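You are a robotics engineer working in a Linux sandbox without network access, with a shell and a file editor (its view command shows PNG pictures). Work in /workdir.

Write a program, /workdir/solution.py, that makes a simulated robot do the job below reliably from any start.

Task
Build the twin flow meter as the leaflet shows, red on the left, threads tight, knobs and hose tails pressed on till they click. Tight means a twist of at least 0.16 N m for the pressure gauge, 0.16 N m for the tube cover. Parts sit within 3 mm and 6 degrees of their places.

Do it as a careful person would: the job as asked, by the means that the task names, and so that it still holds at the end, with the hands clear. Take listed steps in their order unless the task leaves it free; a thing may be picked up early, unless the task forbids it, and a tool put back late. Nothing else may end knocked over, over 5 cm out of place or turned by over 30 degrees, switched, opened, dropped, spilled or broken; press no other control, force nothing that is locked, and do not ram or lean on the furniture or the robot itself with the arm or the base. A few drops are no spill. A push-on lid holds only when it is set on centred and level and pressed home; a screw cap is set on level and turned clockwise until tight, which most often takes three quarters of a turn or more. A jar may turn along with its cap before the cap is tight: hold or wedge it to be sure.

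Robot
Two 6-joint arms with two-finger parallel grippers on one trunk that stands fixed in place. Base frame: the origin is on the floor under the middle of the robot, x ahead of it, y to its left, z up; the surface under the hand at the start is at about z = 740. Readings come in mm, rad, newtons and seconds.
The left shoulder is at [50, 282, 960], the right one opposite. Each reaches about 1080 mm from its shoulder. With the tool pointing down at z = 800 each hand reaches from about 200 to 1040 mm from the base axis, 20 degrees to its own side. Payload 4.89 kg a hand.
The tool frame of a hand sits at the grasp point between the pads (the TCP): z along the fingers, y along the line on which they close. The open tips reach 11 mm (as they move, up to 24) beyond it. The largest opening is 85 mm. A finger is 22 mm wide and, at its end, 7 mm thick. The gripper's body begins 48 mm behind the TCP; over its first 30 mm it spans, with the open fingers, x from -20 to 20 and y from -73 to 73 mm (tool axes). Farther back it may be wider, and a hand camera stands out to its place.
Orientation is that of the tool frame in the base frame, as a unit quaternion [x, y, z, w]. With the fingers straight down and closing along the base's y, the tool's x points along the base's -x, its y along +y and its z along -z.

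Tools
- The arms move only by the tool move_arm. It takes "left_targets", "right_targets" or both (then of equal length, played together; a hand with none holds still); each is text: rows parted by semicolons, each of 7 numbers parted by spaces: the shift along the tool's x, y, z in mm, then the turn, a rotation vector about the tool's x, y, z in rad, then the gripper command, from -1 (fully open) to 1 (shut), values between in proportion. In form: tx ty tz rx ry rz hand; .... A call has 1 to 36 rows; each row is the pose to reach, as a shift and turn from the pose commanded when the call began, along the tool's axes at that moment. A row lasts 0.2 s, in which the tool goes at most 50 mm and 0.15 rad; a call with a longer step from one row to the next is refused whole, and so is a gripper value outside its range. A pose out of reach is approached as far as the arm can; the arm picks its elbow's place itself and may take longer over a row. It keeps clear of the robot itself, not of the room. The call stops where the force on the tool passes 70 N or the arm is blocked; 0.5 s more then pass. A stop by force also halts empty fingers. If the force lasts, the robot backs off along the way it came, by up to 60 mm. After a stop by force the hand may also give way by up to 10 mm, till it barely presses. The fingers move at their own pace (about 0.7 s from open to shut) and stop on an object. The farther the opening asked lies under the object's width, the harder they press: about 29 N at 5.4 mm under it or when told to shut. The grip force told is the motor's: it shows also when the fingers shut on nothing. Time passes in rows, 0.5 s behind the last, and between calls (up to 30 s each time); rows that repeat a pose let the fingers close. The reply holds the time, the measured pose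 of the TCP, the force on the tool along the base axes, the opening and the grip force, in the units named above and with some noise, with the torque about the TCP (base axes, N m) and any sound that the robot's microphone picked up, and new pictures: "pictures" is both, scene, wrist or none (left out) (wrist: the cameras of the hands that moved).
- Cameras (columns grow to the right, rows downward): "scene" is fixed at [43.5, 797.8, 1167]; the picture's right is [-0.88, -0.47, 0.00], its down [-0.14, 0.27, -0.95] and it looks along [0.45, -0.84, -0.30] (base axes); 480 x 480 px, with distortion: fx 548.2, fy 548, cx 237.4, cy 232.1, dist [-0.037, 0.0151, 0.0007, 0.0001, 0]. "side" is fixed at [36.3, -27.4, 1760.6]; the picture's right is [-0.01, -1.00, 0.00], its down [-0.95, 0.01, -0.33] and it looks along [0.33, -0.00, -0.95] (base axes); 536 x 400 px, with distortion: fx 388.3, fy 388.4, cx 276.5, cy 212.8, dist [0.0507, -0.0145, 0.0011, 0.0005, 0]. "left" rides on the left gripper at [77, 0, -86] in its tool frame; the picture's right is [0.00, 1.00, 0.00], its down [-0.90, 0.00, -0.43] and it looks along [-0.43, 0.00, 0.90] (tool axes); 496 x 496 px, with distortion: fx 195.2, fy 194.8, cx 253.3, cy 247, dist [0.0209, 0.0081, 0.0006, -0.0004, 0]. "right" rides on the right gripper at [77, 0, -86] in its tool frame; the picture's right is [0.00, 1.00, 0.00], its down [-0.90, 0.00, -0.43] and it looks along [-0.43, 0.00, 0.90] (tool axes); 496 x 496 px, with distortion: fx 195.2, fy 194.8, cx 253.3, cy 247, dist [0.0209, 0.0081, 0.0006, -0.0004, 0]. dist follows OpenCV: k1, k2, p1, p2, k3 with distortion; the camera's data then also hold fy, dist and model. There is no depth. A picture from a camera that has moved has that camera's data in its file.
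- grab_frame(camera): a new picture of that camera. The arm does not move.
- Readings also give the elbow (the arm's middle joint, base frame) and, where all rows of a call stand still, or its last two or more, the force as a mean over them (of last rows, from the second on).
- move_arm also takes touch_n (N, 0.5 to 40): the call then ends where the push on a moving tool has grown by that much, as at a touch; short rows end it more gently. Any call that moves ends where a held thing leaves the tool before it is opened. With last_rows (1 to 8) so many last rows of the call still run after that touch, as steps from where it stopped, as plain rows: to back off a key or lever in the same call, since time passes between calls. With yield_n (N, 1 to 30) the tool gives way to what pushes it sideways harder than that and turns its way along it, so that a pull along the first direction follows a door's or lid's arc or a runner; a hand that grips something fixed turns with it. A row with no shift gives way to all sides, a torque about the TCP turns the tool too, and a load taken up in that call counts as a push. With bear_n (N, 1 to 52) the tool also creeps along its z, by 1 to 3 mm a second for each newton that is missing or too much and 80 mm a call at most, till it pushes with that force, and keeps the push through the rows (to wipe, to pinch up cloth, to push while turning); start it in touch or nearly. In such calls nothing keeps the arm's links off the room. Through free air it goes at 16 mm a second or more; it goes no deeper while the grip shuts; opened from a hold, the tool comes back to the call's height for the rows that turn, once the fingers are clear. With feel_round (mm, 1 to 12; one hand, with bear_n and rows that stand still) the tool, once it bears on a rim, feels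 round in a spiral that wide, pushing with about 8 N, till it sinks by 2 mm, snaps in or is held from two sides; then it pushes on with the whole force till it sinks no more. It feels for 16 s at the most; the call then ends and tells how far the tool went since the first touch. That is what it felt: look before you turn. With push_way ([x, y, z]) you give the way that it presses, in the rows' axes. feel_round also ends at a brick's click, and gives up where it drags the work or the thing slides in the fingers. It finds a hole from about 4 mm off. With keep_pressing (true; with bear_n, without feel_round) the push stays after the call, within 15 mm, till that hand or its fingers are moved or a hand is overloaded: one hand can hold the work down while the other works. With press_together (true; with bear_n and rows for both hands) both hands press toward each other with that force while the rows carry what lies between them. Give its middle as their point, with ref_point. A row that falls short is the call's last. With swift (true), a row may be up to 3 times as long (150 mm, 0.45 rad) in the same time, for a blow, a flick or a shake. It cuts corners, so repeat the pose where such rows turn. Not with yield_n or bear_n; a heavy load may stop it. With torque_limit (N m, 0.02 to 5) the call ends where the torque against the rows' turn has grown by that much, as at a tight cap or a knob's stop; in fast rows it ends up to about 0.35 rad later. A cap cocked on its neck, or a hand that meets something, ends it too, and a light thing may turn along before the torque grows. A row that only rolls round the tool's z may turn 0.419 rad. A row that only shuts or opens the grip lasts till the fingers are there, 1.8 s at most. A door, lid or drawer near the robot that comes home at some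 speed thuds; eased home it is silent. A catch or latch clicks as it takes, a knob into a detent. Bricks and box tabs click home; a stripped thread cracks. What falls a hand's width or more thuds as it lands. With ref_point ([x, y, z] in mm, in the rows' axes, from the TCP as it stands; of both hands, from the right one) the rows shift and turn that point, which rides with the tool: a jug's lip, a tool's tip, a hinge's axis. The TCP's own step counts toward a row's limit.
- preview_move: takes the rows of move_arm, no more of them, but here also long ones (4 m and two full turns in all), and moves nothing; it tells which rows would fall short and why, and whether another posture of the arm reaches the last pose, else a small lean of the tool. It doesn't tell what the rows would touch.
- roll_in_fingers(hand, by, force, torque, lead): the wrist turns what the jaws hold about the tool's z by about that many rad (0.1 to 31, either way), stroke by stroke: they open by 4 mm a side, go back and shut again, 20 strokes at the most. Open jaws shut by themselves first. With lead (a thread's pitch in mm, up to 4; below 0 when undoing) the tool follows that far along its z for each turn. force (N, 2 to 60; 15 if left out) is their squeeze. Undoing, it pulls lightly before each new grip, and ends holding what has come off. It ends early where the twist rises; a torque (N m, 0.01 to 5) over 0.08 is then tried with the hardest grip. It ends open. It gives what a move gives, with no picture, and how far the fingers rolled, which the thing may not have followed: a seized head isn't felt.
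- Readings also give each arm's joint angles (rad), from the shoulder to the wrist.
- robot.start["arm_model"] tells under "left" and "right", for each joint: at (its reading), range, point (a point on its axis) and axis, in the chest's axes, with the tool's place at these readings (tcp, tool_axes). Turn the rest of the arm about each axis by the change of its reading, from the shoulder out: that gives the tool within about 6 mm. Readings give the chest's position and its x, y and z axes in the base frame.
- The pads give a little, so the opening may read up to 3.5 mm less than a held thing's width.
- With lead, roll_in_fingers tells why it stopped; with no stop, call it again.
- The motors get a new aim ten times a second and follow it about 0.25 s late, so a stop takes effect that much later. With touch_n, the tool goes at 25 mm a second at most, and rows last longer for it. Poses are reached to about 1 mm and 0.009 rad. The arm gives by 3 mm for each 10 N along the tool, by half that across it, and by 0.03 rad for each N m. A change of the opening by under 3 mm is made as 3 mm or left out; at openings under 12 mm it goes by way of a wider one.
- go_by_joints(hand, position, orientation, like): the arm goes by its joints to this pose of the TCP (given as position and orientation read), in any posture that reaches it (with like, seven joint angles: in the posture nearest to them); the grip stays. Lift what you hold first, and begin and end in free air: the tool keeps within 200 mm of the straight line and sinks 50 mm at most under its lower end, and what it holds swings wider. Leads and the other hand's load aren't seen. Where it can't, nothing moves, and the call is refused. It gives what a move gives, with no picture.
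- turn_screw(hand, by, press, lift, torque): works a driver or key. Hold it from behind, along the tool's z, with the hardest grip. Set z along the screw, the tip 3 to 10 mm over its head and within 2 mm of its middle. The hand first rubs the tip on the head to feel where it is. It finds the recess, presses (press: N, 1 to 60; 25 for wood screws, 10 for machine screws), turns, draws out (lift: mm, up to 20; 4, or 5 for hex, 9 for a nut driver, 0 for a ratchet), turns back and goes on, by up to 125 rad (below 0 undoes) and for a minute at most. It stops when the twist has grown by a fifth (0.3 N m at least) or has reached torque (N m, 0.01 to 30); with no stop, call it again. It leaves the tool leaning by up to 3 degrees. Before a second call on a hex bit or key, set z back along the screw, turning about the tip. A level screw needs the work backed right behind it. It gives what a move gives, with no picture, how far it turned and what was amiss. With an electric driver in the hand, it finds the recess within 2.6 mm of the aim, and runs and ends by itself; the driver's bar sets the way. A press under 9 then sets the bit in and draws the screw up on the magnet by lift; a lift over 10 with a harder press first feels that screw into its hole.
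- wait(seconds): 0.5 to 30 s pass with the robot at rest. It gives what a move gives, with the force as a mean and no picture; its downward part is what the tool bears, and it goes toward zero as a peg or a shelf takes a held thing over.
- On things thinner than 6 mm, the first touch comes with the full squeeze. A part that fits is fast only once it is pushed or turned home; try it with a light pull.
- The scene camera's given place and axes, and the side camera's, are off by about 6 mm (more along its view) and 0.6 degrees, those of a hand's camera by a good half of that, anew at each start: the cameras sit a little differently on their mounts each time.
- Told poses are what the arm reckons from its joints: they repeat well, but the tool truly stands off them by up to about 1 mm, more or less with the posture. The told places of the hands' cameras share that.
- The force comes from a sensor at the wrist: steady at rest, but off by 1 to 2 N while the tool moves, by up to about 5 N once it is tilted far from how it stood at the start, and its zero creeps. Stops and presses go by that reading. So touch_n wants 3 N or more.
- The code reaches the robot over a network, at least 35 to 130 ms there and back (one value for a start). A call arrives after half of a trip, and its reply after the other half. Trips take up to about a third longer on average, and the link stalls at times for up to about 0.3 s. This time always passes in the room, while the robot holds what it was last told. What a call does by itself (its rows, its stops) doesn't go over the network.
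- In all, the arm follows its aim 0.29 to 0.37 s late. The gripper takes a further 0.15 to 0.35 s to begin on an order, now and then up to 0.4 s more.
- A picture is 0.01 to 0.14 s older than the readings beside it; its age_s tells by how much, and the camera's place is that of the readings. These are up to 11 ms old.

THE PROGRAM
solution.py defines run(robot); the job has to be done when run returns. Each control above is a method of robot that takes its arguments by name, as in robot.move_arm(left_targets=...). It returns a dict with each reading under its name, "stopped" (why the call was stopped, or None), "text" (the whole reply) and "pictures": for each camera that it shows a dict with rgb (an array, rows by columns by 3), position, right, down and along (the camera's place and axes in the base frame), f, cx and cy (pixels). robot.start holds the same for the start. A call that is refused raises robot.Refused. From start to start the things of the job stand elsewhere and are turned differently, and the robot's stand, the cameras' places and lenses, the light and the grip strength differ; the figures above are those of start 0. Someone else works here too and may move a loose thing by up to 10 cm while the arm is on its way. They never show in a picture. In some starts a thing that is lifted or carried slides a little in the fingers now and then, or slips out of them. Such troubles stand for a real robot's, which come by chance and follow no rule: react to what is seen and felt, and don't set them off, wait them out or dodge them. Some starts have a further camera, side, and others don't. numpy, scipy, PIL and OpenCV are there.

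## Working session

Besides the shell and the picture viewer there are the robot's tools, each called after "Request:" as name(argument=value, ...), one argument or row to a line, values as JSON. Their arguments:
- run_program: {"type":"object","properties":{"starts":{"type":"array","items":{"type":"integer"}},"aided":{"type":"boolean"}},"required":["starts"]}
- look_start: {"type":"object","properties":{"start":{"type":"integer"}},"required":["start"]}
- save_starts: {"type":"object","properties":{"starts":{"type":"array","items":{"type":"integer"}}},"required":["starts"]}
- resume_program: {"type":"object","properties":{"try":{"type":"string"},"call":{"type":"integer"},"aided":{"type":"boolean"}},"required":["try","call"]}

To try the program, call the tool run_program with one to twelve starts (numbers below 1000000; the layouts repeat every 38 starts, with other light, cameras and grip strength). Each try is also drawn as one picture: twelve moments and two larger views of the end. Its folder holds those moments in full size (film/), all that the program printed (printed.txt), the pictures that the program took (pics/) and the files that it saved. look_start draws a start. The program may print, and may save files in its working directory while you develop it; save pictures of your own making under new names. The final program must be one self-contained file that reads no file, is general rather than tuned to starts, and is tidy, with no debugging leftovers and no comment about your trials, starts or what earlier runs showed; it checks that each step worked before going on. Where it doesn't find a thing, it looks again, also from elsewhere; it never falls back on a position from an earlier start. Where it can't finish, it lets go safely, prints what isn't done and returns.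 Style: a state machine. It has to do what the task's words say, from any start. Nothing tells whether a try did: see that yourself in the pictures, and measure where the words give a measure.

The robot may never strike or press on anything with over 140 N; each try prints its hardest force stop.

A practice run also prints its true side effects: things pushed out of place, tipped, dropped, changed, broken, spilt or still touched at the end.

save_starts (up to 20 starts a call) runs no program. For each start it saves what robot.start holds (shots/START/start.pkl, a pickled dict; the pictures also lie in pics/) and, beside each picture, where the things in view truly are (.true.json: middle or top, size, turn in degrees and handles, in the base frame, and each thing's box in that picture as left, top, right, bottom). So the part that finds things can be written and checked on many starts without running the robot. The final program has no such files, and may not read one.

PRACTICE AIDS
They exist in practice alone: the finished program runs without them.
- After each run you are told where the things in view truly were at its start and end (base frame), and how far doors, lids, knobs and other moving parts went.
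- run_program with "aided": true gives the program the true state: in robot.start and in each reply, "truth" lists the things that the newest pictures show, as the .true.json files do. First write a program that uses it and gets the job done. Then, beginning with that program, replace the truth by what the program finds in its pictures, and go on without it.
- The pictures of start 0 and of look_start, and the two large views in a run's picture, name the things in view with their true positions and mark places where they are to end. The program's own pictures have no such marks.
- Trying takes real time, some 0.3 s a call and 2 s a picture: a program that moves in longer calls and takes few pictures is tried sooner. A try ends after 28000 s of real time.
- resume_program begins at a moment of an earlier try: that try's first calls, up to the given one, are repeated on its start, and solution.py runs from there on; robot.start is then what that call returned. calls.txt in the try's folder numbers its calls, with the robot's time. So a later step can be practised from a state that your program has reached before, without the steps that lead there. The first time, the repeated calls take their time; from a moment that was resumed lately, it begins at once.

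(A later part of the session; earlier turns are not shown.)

```bash
cd /workdir && ls && ls src dev && cat dev/build.sh && cat src/a_geometry.py
```

```text
dev
pics
runs
shots
solution.py
src
start0
dev:
__pycache__
ba.py
ba0.pkl
ba1.pkl
ba2.py
ba3.py
base.py
build.sh
data.py
geo.py
layouts.py
main.py
mo.py
vis.py
vw.py

src:
a_geometry.py
c_arms.py
d_views.py
#!/bin/bash
cd /workdir && cat src/[a-z]_*.py > dev/main.py && python3 -c "import ast;ast.parse(open('dev/main.py').read())"
"""Builds the twin flow meter with two arms and their hand cameras.

The job is a state machine (class Job, at the end of the file). It finds the
block, calibrates both hand cameras on it, surveys the bench, and then takes
the leaflet's steps in order: locate a part, pick it, pass it to the other hand
if it lies on its side, seat it, press or screw it home, and check it.

Lengths are in mm, angles in rad unless a name says degrees, forces in N.
"""
import itertools
import math
from dataclasses import dataclass, field
from typing import NamedTuple

import cv2
import numpy as np
from scipy import ndimage
from scipy.spatial.transform import Rotation

UP = np.array([0.0, 0.0, 1.0])


class Trouble(Exception):
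    """A step did not go as planned; the job recovers and looks again."""


# --------------------------------------------------------------------------
# Geometry
# --------------------------------------------------------------------------

def norm(vectors):
    return np.sqrt(np.sum(np.square(vectors), axis=-1))


def unit(vectors):
    return vectors / np.maximum(norm(vectors), 1e-9)[..., None]


def turn(rotation_vector):
    return Rotation.from_rotvec(rotation_vector).as_matrix()


def frame(z, x):
    """Axes with the given z, and with x as near to the given x as can be."""
    z = unit(z)
    x = unit(x - z * (x @ z))
    return np.column_stack([x, np.cross(z, x), z])


def heading(degrees):
    return np.array([math.cos(math.radians(degrees)), math.sin(math.radians(degrees)), 0.0])


def downward(degrees=180):
    """The tool pointing down, with its camera toward that heading."""
    return frame(-UP, heading(degrees))


def degrees_between(a, b):
    return math.degrees(math.acos(np.clip(a @ b, -1, 1)))


def lattice(xs, ys, zs):
    """All points with these coordinates, indexed by x, y and z."""
    return np.stack(np.meshgrid(xs, ys, zs, indexing="ij"), -1).astype(float)


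def box_distance(points, low, high):
    outside = np.maximum(np.subtract(low, points), np.subtract(points, high))
    return norm(np.maximum(outside, 0)) + np.minimum(outside.max(-1), 0)


def cylinder_distance(points, foot, axis, length, radius):
    along = (points - foot) @ axis
    radial = norm(points - foot - along[..., None] * axis) - radius
    axial = np.maximum(-along, along - length)
    return np.hypot(np.maximum(radial, 0), np.maximum(axial, 0)) + np.minimum(np.maximum(radial, axial), 0)


class Pose(NamedTuple):
    place: np.ndarray
    axes: np.ndarray

    def to_base(self, points):
        return self.place + np.asarray(points, float) @ self.axes.T

    def to_local(self, points):
        return (points - self.place) @ self.axes

    def shifted(self, offset):
        return Pose(self.place + offset, self.axes)

    def backed(self, distance):
        return self.shifted(-distance * self.axes[:, 2])
```

```bash
cd /workdir && cat src/c_arms.py
```

```text
# --------------------------------------------------------------------------
# Arms and grippers
# --------------------------------------------------------------------------

FULLY_OPEN = 85.0
ARM_BASE = np.array([60.0, 420.0, 960.0])
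UPPER_ARM, FOREARM, WRIST_OFFSET, WRIST_LINK, TOOL_LENGTH = 425.0, 392.0, 134.0, 100.0, 242.0
ROLL_LIMIT = 2.9
BASE_KEEP_OUT = 290.0


def tip_length(gap):
    """How far the finger tips reach beyond the TCP at this opening."""
    return math.sqrt(57.5 ** 2 - (37 - (85.3 - min(gap, FULLY_OPEN)) / 2) ** 2) - 33


def finger_boxes(gap):
    """Pads and links of both fingers, as x, y and z ranges in the tool frame."""
    half, end = gap / 2, tip_length(gap)
    boxes = [((-11, 11), (half, half + 7.5), (end - 37.5, end)),
             ((-13.5, 13.5), (half, half + 14), (end - 45, end - 30)),
             ((-13.5, 13.5), (half, half + 26), (end - 60, end - 42)),
             ((-20, 20), (half, max(half + 31, 64)), (-95, end - 58))]
    return boxes + [(x, (-y[1], -y[0]), z) for x, y, z in boxes]


def hand_points(gap):
    """Points on those surfaces of gripper and camera that can meet something, in the tool frame."""
    others = [((-40, 40), (-40, 40), (-150, -66)), ((64, 104), (-17, 17), (-118, -80))]
    points = []
    for box in finger_boxes(gap) + others:
        spacing = 6 if box[2][1] > -25 else 14
        grid = lattice(*(np.linspace(a, b, max(2, round((b - a) / spacing) + 1)) for a, b in box))
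        points += [grid[:, :, -1].reshape(-1, 3), grid[[0, -1]][:, [0, -1], :-1].reshape(-1, 3)]
    return np.vstack(points)


class Hand:
    """One arm: its newest readings, its camera's calibration and what it holds."""

    def __init__(self, name, side):
        self.name, self.side = name, side
        self.mirror = np.array([1, side, 1])
        self.gap = FULLY_OPEN
        self.mount = np.zeros(6)
        self.load = None

    def read(self, reply):
        axes = Rotation.from_quat(reply[self.name + "_orientation"]).as_matrix()
        self.pose = Pose(np.array(reply[self.name + "_position"], float), axes)
        self.width = reply[self.name + "_width"]
        self.force = np.array(reply[self.name + "_contact_force"], float)
        self.torque = np.array(reply[self.name + "_wrist_torque"], float)

    def wrist(self, place, z):
        """Wrist centre from the arm's base, pitch axis and wrist axis, mirrored onto the left arm."""
        centre = (place - TOOL_LENGTH * z) * self.mirror - ARM_BASE
        pan = -math.atan2(centre[1], centre[0]) - math.asin(min(1, WRIST_OFFSET / norm(centre[:2])))
        pitch_axis = np.array([math.sin(pan), math.cos(pan), 0])
        return centre, pitch_axis, unit(np.cross(z * self.mirror, pitch_axis))

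    def roll(self, pose):
        """The last joint's angle at this pose."""
        wrist_axis = self.wrist(pose.place, pose.axes[:, 2])[2]
        x, z = pose.axes[:, 0] * self.mirror, pose.axes[:, 2] * self.mirror
        return math.atan2(x @ np.cross(z, wrist_axis), -x @ wrist_axis)

    def rolled(self, place, z, roll):
        """The pose at this place and direction with the last joint at that angle."""
        wrist_axis = self.wrist(place, z)[2]
        x = math.sin(roll) * np.cross(z * self.mirror, wrist_axis) - math.cos(roll) * wrist_axis
        return Pose(place, frame(z, x * self.mirror))

    def wrist_points(self, pose):
        """Middles of the three wrist housings in the base frame."""
        centre, pitch_axis, wrist_axis = self.wrist(pose.place, pose.axes[:, 2])
        second = centre - WRIST_LINK * wrist_axis
        return (np.array([centre, second, second + WRIST_OFFSET * pitch_axis]) + ARM_BASE) * self.mirror

    def reaches(self, pose):
        centre, pitch_axis, wrist_axis = self.wrist(pose.place, pose.axes[:, 2])
        span = norm(centre - WRIST_LINK * wrist_axis + WRIST_OFFSET * pitch_axis)
        nearest = min(norm(centre[:2]), norm((pose.place * self.mirror - ARM_BASE)[:2]))
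        return (nearest > BASE_KEEP_OUT and 170 < span < UPPER_ARM + FOREARM - 25
                and abs(pose.axes[:, 2] * self.mirror @ pitch_axis) < 0.95 and abs(self.roll(pose)) < ROLL_LIMIT)

    def line(self, start, goal, step, twist):
        """Poses from start to goal, at most step and twist apart, with the last joint turning evenly."""
        rolls = self.roll(start), self.roll(goal)
        count = max(1, math.ceil(norm(goal.place - start.place) / step))
        while True:
            poses = [self.rolled(start.place + t * (goal.place - start.place),
                                 unit(start.axes[:, 2] + t * (goal.axes[:, 2] - start.axes[:, 2])),
                                 rolls[0] + t * (rolls[1] - rolls[0])) for t in np.linspace(0, 1, count + 1)]
            turns = Rotation.from_matrix([pose.axes for pose in poses])
            largest = (turns[:-1].inv() * turns[1:]).magnitude().max()
            if largest <= twist:
                return poses[1:]
            count = max(count + 1, math.ceil(count * largest / twist))

    def rows(self, path):
        """The text for move_arm of a path of poses and openings, from where the hand is now."""
        rows, last = [], np.zeros(3)
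        for pose, gap in path:
            twist = Rotation.from_matrix(self.pose.axes.T @ pose.axes).as_rotvec()
            last = twist + unit(twist) * math.tau * round((last - twist) @ unit(twist) / math.tau)
            numbers = [*self.pose.to_local(pose.place), *last, np.clip(1 - 2 * gap / FULLY_OPEN, -1, 1)]
            rows.append(" ".join(f"{number:.4f}" for number in numbers))
        return ";".join(rows)

    def hang(self, axes):
        """How far gripper, camera and load hang under the TCP at this orientation."""
        lowest = (hand_points(self.width) @ axes[2]).min()
        if self.load:
            ends = self.load.foot + np.outer([0, self.load.kind.length], self.load.axis)
            lowest = min(lowest, (ends @ axes[2]).min() - self.load.kind.radius * norm((axes @ self.load.axis)[:2]))
        return -lowest


class Arms:
    """Moves the two hands and takes their pictures."""

    def __init__(self, robot):
        self.robot = robot
        self.left, self.right = self.hands = Hand("left", 1), Hand("right", -1)
        self.read(robot.start)

    def read(self, reply):
        self.reply = reply
        for hand in self.hands:
            hand.read(reply)

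    def other(self, hand):
        return self.right if hand is self.left else self.left

    def heard_click(self):
        return any(line.startswith("heard") and ("snap" in line or "click" in line)
                   for line in self.reply["text"].splitlines())

    def play(self, paths, **options):
        """Runs paths of poses and openings; tells whether a stop that was asked for ended them."""
        length = max(map(len, paths.values()))
        paths = {hand: path + path[-1:] * (length - len(path)) for hand, path in paths.items()}
        for first in range(0, length, 36):
            pieces = {hand: path[first:first + 36] for hand, path in paths.items()}
            targets = {hand.name + "_targets": hand.rows(piece) for hand, piece in pieces.items()}
            try:
                self.read(self.robot.move_arm(**targets, **options))
            except self.robot.Refused as refusal:
                raise Trouble(f"a move was refused: {refusal}")
            for hand, piece in pieces.items():
                hand.gap = piece[-1][1]
            stopped = self.reply["stopped"]
            if "out of reach" in self.reply["text"]:
                raise Trouble("a pose was out of reach")
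            if stopped and {"touch_n", "torque_limit", "feel_round"} & set(options):
                return True
            if stopped:
                raise Trouble(stopped)
        return False

    def glide(self, hand, goal, gap=None, step=45, twist=0.14, **options):
        """A straight move of one hand at an easy pace."""
        gap = hand.gap if gap is None else gap
        return self.play({hand: [(pose, gap) for pose in hand.line(hand.pose, goal, step, twist)]}, **options)

    def grip(self, hand, gap):
        self.play({hand: [(hand.pose, gap)]})

    def route(self, hand, goal, floor, gap=None):
        """A path that rises till all of the hand is above the floor, crosses over, and comes down on the goal."""
        def lifted(pose):
            return pose.shifted(UP * max(0, floor + hand.hang(pose.axes) - pose.place[2]))

        start, end = lifted(hand.pose), lifted(goal)
        poses = [lifted(pose) for pose in hand.line(start, end, 95, 0.38)]
        if end.place[2] > goal.place[2] + 1:
            poses += [end] + hand.line(end, goal, 60, 0.38)
        path = [(pose, hand.gap if gap is None else gap) for pose in poses + [goal]]
        if start.place[2] > hand.pose.place[2] + 1:
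            path = [(pose, hand.gap) for pose in hand.line(hand.pose, start, 60, 0.38) + [start]] + path
        return path

    def travel(self, routes):
        """Runs routes swiftly; of two hands, the second waits till the first is out of its way."""
        if len(routes) == 2:
            (_, leading), (follower, path) = routes.items()
            for _ in leading:
                pairs = zip(leading + leading[-1:] * len(path), path + path[-1:] * len(leading))
                if min(norm((a.place - b.place)[:2]) for (a, _), (b, _) in pairs) > 260:
                    break
                path = [(follower.pose, follower.gap)] + path
            routes = {**routes, follower: path}
        self.play(routes, swift=True)

    def falls_short(self, hand, poses):
        reply = self.robot.preview_move(**{hand.name + "_targets": hand.rows([(pose, hand.gap) for pose in poses])})
        return "fall short" in reply["text"]

    def wait(self, seconds):
        self.read(self.robot.wait(seconds=seconds))

    def look(self, hand):
        return View(hand, self.robot.grab_frame(camera=hand.name)["pictures"][hand.name])
```

```bash
cd /workdir && cat src/d_views.py && cat solution.py
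```

```text
# --------------------------------------------------------------------------
# Pictures
# --------------------------------------------------------------------------

# Ranges of hue (degrees), saturation and value, after white balance.
COLOURS = {
    "red": ((-14, 12), (0.45, 2), (0.08, 2)),
    "green": ((118, 146), (0.37, 2), (0.10, 2)),
    "brass": ((35, 58), (0.42, 2), (0.10, 2)),
    "bronze": ((27, 36), (0.33, 0.60), (0.15, 2)),
    "dark": ((-99, 399), (-1, 0.30), (-1, 0.28)),
    "white": ((-99, 399), (-1, 0.14), (0.50, 2)),
    "clear": ((-99, 399), (-1, 2), (-1, 2)),
    "blue mat": ((208, 234), (0.24, 0.55), (0.15, 2)),
    "green mat": ((128, 165), (0.14, 0.33), (0.18, 2)),
    "yellow mat": ((40, 49), (0.42, 0.63), (0.40, 2)),
    "table": ((-99, 399), (-1, 0.11), (0.33, 2)),
}
COLOUR_SOFTNESS = (4, 0.08, 0.06)
MATS = ("blue mat", "green mat", "yellow mat")


def sample(image, pixels, interpolation=cv2.INTER_LINEAR):
    """The image's values at any array of pixel positions; zero outside of it."""
    flat = pixels.reshape(-1, 2).astype(np.float32)
    values = cv2.remap(image, np.resize(flat, (len(flat) // 512 + 1, 512, 2)), None, interpolation)
    return values.reshape(-1, *image.shape[2:])[:len(flat)].reshape(pixels.shape[:-1] + image.shape[2:])


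class View:
    """A white-balanced picture of a hand camera, with the calibrated pose of that camera."""

    def __init__(self, hand, picture):
        self.hand = hand
        self.focal = np.array([picture["f"], picture["fy"]], np.float32)
        self.middle = np.array([picture["cx"], picture["cy"]], np.float32)
        self.distortion = [float(k) for k in picture["dist"][:4]]
        axes = np.column_stack([picture[name] for name in ("right", "down", "along")])
        self.told = Pose(np.array(picture["position"], float), Rotation.from_matrix(axes).as_matrix())
        self.correct(hand.mount)
        self.unhidden = np.zeros(picture["rgb"].shape[:2], np.uint8)
        self.unhidden[4:370, 4:-4] = 1
        for box in finger_boxes(hand.width):
            outline = self.project(hand.pose.to_base(lattice(*box).reshape(-1, 3)))
            cv2.fillConvexPoly(self.unhidden, cv2.convexHull(outline.round().astype(np.int32)), 0)
        self.image = self.balanced(picture["rgb"].astype(np.float32))
        self.maps = {}

    def balanced(self, rgb):
        pale = rgb[::3, ::3][self.unhidden[::3, ::3] > 0]
        pale = pale[(pale.max(1) < 250) & (pale.min(1) > 70)]
        cast = np.ones(3, np.float32)
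        for tolerance in (0.25, 0.12):
            even = pale / cast
            grey = pale[np.ptp(even, axis=1) < tolerance * even.max(1)]
            if len(grey) > 200:
                cast = np.median(grey / grey.mean(1, keepdims=True), axis=0)
        return rgb / cast

    def correct(self, mount):
        """Applies the mount's error: a shift in mm and a turn in hundredths of a rad."""
        self.place = self.told.to_base(mount[:3])
        self.axes = self.told.axes @ turn(mount[3:] / 100)

    def project(self, points):
        local = (points - self.place.astype(points.dtype)) @ self.axes.astype(points.dtype)
        depth = np.maximum(local[..., 2], 1)
        x, y = np.clip(local[..., 0] / depth, -2, 2), np.clip(local[..., 1] / depth, -2, 2)
        k1, k2, p1, p2 = self.distortion
        r2 = x * x + y * y
        gain = 1 + r2 * (k1 + k2 * r2) + 2 * (p1 * y + p2 * x)
        return np.stack([x * gain + p2 * r2, y * gain + p1 * r2], -1) * self.focal + self.middle

    def shows(self, points):
        return sample(self.unhidden, self.project(points), cv2.INTER_NEAREST) > 0

    def colour(self, name):
        """For each pixel, from 0 to 1, how well it has that colour."""
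        if name not in self.maps:
            hsv = cv2.cvtColor(cv2.GaussianBlur(self.image, (0, 0), 0.6) / 255, cv2.COLOR_RGB2HSV)
            hsv[..., 0] = (hsv[..., 0] + 60) % 360 - 60
            fit = 1
            for channel, (low, high), softness in zip(cv2.split(hsv), COLOURS[name], COLOUR_SOFTNESS):
                fit = fit * np.clip(np.minimum(channel - low, high - channel) / softness + 1, 0, 1)
            self.maps[name] = fit
        return self.maps[name]


class Outline(NamedTuple):
    """Points on edges as one view sees them, their outward normals, and how much each counts."""
    points: np.ndarray
    normals: np.ndarray
    weights: np.ndarray
    colours: tuple = ()


def find_edges(view, outline, reach):
    """Searches across each outline point; gives the edges' pixels, their normals and weights."""
    pixels = view.project(outline.points)
    along = unit(view.project(outline.points + 0.1 * unit(np.cross(outline.normals, outline.points - view.place))) - pixels)
    across = along[:, ::-1] * [1, -1]
    across *= np.sign(np.sum(across * (view.project(outline.points + outline.normals) - pixels), 1))[:, None]
    steps = np.arange(-reach - 1, reach + 1.01, 0.5)
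    line = pixels[:, None] + steps[:, None] * across[:, None]
    colours = sum(sample(view.image, line + k * along[:, None], cv2.INTER_CUBIC) for k in (-0.7, 0, 0.7)) / 3
    slope = norm(colours[:, 2:] - colours[:, :-2])
    before, here, after = slope[:, :-2], slope[:, 1:-1], slope[:, 2:]
    peaks = np.where((here >= before) & (here >= after), here * np.exp(-0.7 * (steps[2:-2] / reach) ** 2), 0)
    for name, which in outline.colours:
        inside = line[which, 2:-2] - 1.5 * across[which, None]
        peaks[which] *= 0.15 + 0.85 * sample(view.colour(name), inside)
    best = np.arange(len(pixels)), peaks.argmax(1)
    bend = np.minimum(before[best] - 2 * here[best] + after[best], -1e-6)
    shift = steps[2:-2][best[1]] + np.clip(0.25 * (before[best] - after[best]) / bend, -0.5, 0.5)
    return pixels + shift[:, None] * across, across, outline.weights * np.clip(peaks[best] / 10 - 0.25, 0, 1)


def fit_edges(views, outline_of, start, spread, reaches):
    """Adjusts a state till its outlines lie on edges; gives it and the share of points that do.

    The spread tells how far each number of the state may be expected to lie from its start.
    """
    start, spread = np.array(start, float), np.array(spread, float)
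    state = start

    def misses(trial):
        return np.concatenate([np.sum((view.project(outline_of(trial, view).points) - pixels) * across, 1)
                               for view, (pixels, across, _) in zip(views, edges)])

    for reach in reaches:
        edges = [find_edges(view, outline_of(state, view), reach) for view in views]
        weights = np.concatenate([weight for _, _, weight in edges])
        miss = misses(state)
        slopes = np.column_stack([(misses(state + 0.01 * way) - miss) / 0.01 for way in np.eye(len(state))])
        step = np.zeros(len(state))
        for _ in range(5):
            robust = weights / (1 + ((miss + slopes @ step) / (0.25 * reach)) ** 2)
            normal = slopes.T @ (slopes * robust[:, None]) + np.diag(spread ** -2)
            step = -np.linalg.solve(normal, slopes.T @ (robust * miss) + (state - start) / spread ** 2)
        state = state + step
    expected = sum(outline_of(state, view).weights.sum() for view in views)
    return state, weights @ np.exp(-misses(state) ** 2) / max(expected, 8)


# --------------------------------------------------------------------------
# Finding the block
# --------------------------------------------------------------------------

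def rectangle_edges(x, y, count):
    shares = np.linspace(0.12, 0.88, count)
    points = [(np.interp(t, (0, 1), x), side, 0) for side in y for t in shares]
    points += [(side, np.interp(t, (0, 1), y), 0) for side in x for t in shares]
    return np.array(points), np.repeat([[0, -1, 0], [0, 1, 0], [-1, 0, 0], [1, 0, 0]], count, 0)


FACE_POINTS, FACE_NORMALS = map(np.vstack, zip(
    rectangle_edges((-46.8, 46.8), (-104.2, 104.2), 12),
    rectangle_edges((-42, -16), (10, 22), 4),
    rectangle_edges((-42, -16), (-22, -10), 4)))


def block_pose(state):
    """The block's state is the middle of its top and its turn in hundredths of a rad."""
    return Pose(state[:3], turn(UP * state[3] / 100))


def block_outline(state, view):
    """The edges of the block's top and of the red and green patches on it."""
    if len(state) > 4:
        view.correct(state[4:])
    pose = block_pose(state)
    points = pose.to_base(FACE_POINTS)
    return Outline(points, FACE_NORMALS @ pose.axes.T, view.shows(points) * 1.0)


def search_block(view, height):
    """Looks for a red and a green patch side by side; gives the best block state and its quality."""
    grid = lattice(np.arange(100, 750), np.arange(-500, 500), [height])[:, :, 0]
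    pixels = view.project(grid)
    patches = []
    for name in ("red", "green"):
        _, _, stats, middles = cv2.connectedComponentsWithStats(np.uint8(sample(view.colour(name), pixels) > 0.5))
        sized = (stats[:, cv2.CC_STAT_AREA] > 100) & (stats[:, cv2.CC_STAT_AREA] < 520)
        patches.append([grid[0, 0] + (row, column, 0) for column, row in middles[sized]])
    fits = [(None, 0)]
    for red, green in itertools.product(*patches):
        if abs(norm(red - green) - 32) < 7:
            ahead = np.cross(unit(red - green), UP)
            start = [*((red + green) / 2 + 29 * ahead), 100 * math.atan2(ahead[1], ahead[0])]
            fits.append(fit_edges([view], block_outline, start, (8, 8, 8, 10), (8, 6, 4, 3, 2, 1.5)))
    return max(fits, key=lambda fit: fit[1])


def calibrate(hand, views, block, height_spread):
    """Fits the camera's mount and the block to several views of one hand; gives the block and the quality."""
    spread = (20, 20, height_spread, 10, 4, 4, 7, 0.8, 0.8, 0.8)
    start = np.array([*block, *hand.mount])
    state, quality = fit_edges(views, block_outline, start, spread, (9, 7, 5, 3, 2, 1.5, 1.5))
    hand.mount = state[4:]
    for view in views:
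        view.correct(hand.mount)
    return state[:4], quality


import sys,os,time,pickle
sys.path.insert(0,'/workdir/dev')
from main import *
def run(robot):
    A=Arms(robot); L,R=A.hands; log=open('log.txt','w'); shots=[]; T={}
    def look(h,tag):
        r=robot.grab_frame(camera=h.name); p=r['pictures'][h.name]
        for t in r['truth']: T[(t['name'],tuple(t['centre']))]=t
        shots.append(dict(p,hand=h.name,p=h.pose.place,R=h.pose.axes,width=h.width,tag=tag,time=A.reply['time_s']))
        return View(h,p)
    def both(goals,floor=875): A.travel({h:A.route(h,g,floor) for h,g in goals.items()})
    D=downward()
    both({h:Pose(np.array([430.,150*h.side,1050]),D) for h in A.hands})
    V={h:[look(h,'over')] for h in A.hands}
    fits=[search_block(V[h][0],786) for h in A.hands]; print(fits,file=log,flush=True)
    B=max(fits,key=lambda f:f[1])[0]; O=np.array([*B[:2],786])
    for x,ys in ((45,(180,60,-60,-180)),(195,(-180,-60,60,180))):
        for y in ys:
            both({h:Pose(O+[x,y+150*h.side,160],D) for h in A.hands})
            for h in A.hands: V[h].append(look(h,'survey'))
    blocks={}
    for h in (R,L):
        blocks[h],q=calibrate(h,V[h],B,10); print(h.name,blocks[h].round(2),h.mount.round(2),q,A.reply['time_s'],file=log,flush=True)
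    park={h:Pose(np.array([O[0]+130,600*h.side,1000]),D) for h in A.hands}
    for h in (R,L):
        o=A.other(h); b=block_pose(blocks[h]); P=b.to_base([-10,0,105])
        A.travel({o:A.route(o,park[o],875),h:A.route(h,Pose(P,downward(180-150*h.side)),875)}); V[h].append(look(h,'roll'))
        both({h:Pose(P,D)}); V[h].append(look(h,'roll'))
        for k in range(2): print('settle',np.round(np.array(robot.grab_frame(camera=h.name)['pictures'][h.name]['position'])-shots[-1]['position'],2),np.round(h.pose.to_local(np.array(shots[-1]['position'])),2),file=log)
        blocks[h],q=calibrate(h,V[h],blocks[h],10); print(h.name,blocks[h].round(2),h.mount.round(2),q,file=log,flush=True)
        b=block_pose(blocks[h]); A.glide(h,Pose(b.to_base([-29,0,24.5+15]),D),gap=0,step=25)
        st=A.glide(h,h.pose.shifted(-UP*28),step=4,touch_n=4); z=h.pose.place[2]-tip_length(0); print('touch',st,z,h.force,h.width,file=log)
        blocks[h][2]=z; blocks[h],q=calibrate(h,V[h],blocks[h],.01); print(h.name,blocks[h].round(2),h.mount.round(2),q,A.reply['time_s'],file=log,flush=True)
    W={'valve knob':27,'float':10,'hose':17,'gauge':50,'filter':11,'cover':38,'flow tube':18}
    parts=[t for t in T.values() if any(w in t['name'] for w in W)]
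    tall=[np.array(t['centre'][:2]) for t in parts if t['foot_top_z'][1]>820]
    try:
      for h in (L,R):
        o=A.other(h)
        for k,t in sorted(enumerate(parts),key=lambda t:t[1]['centre'][1]*h.side):
            c=np.array(t['centre'],float)
            if (c[1]-O[1])*h.side<0: continue
            w=[v for n,v in W.items() if n in t['name']][0]; Rm=downward(180+(k%5-2)*40)
            ztip=max(t['foot_top_z'][1]+12,800,*[860*(norm(c[:2]-q)<95) for q in tall])
            g=Pose(np.array([*c[:2],ztip+tip_length(w+10)]),Rm); up=Pose(np.array([*c[:2],900])-45*Rm[:,0],Rm)
            if not(h.reaches(g) and h.reaches(up)): continue
            A.travel({o:A.route(o,park[o],875),h:A.route(h,up,875,w+10)}); look(h,'above%d'%k)
            A.travel({h:A.route(h,g,875)}); look(h,'near%d'%k)
    except Trouble as e: print(e)
    both({h:h.pose.shifted(UP*30) for h in A.hands})
    pickle.dump(dict(O=O,T=list(T.values()),parts=parts,shots=shots,mount={h.name:h.mount for h in A.hands},block={h.name:blocks[h] for h in A.hands}),open('data.pkl','wb'))
```

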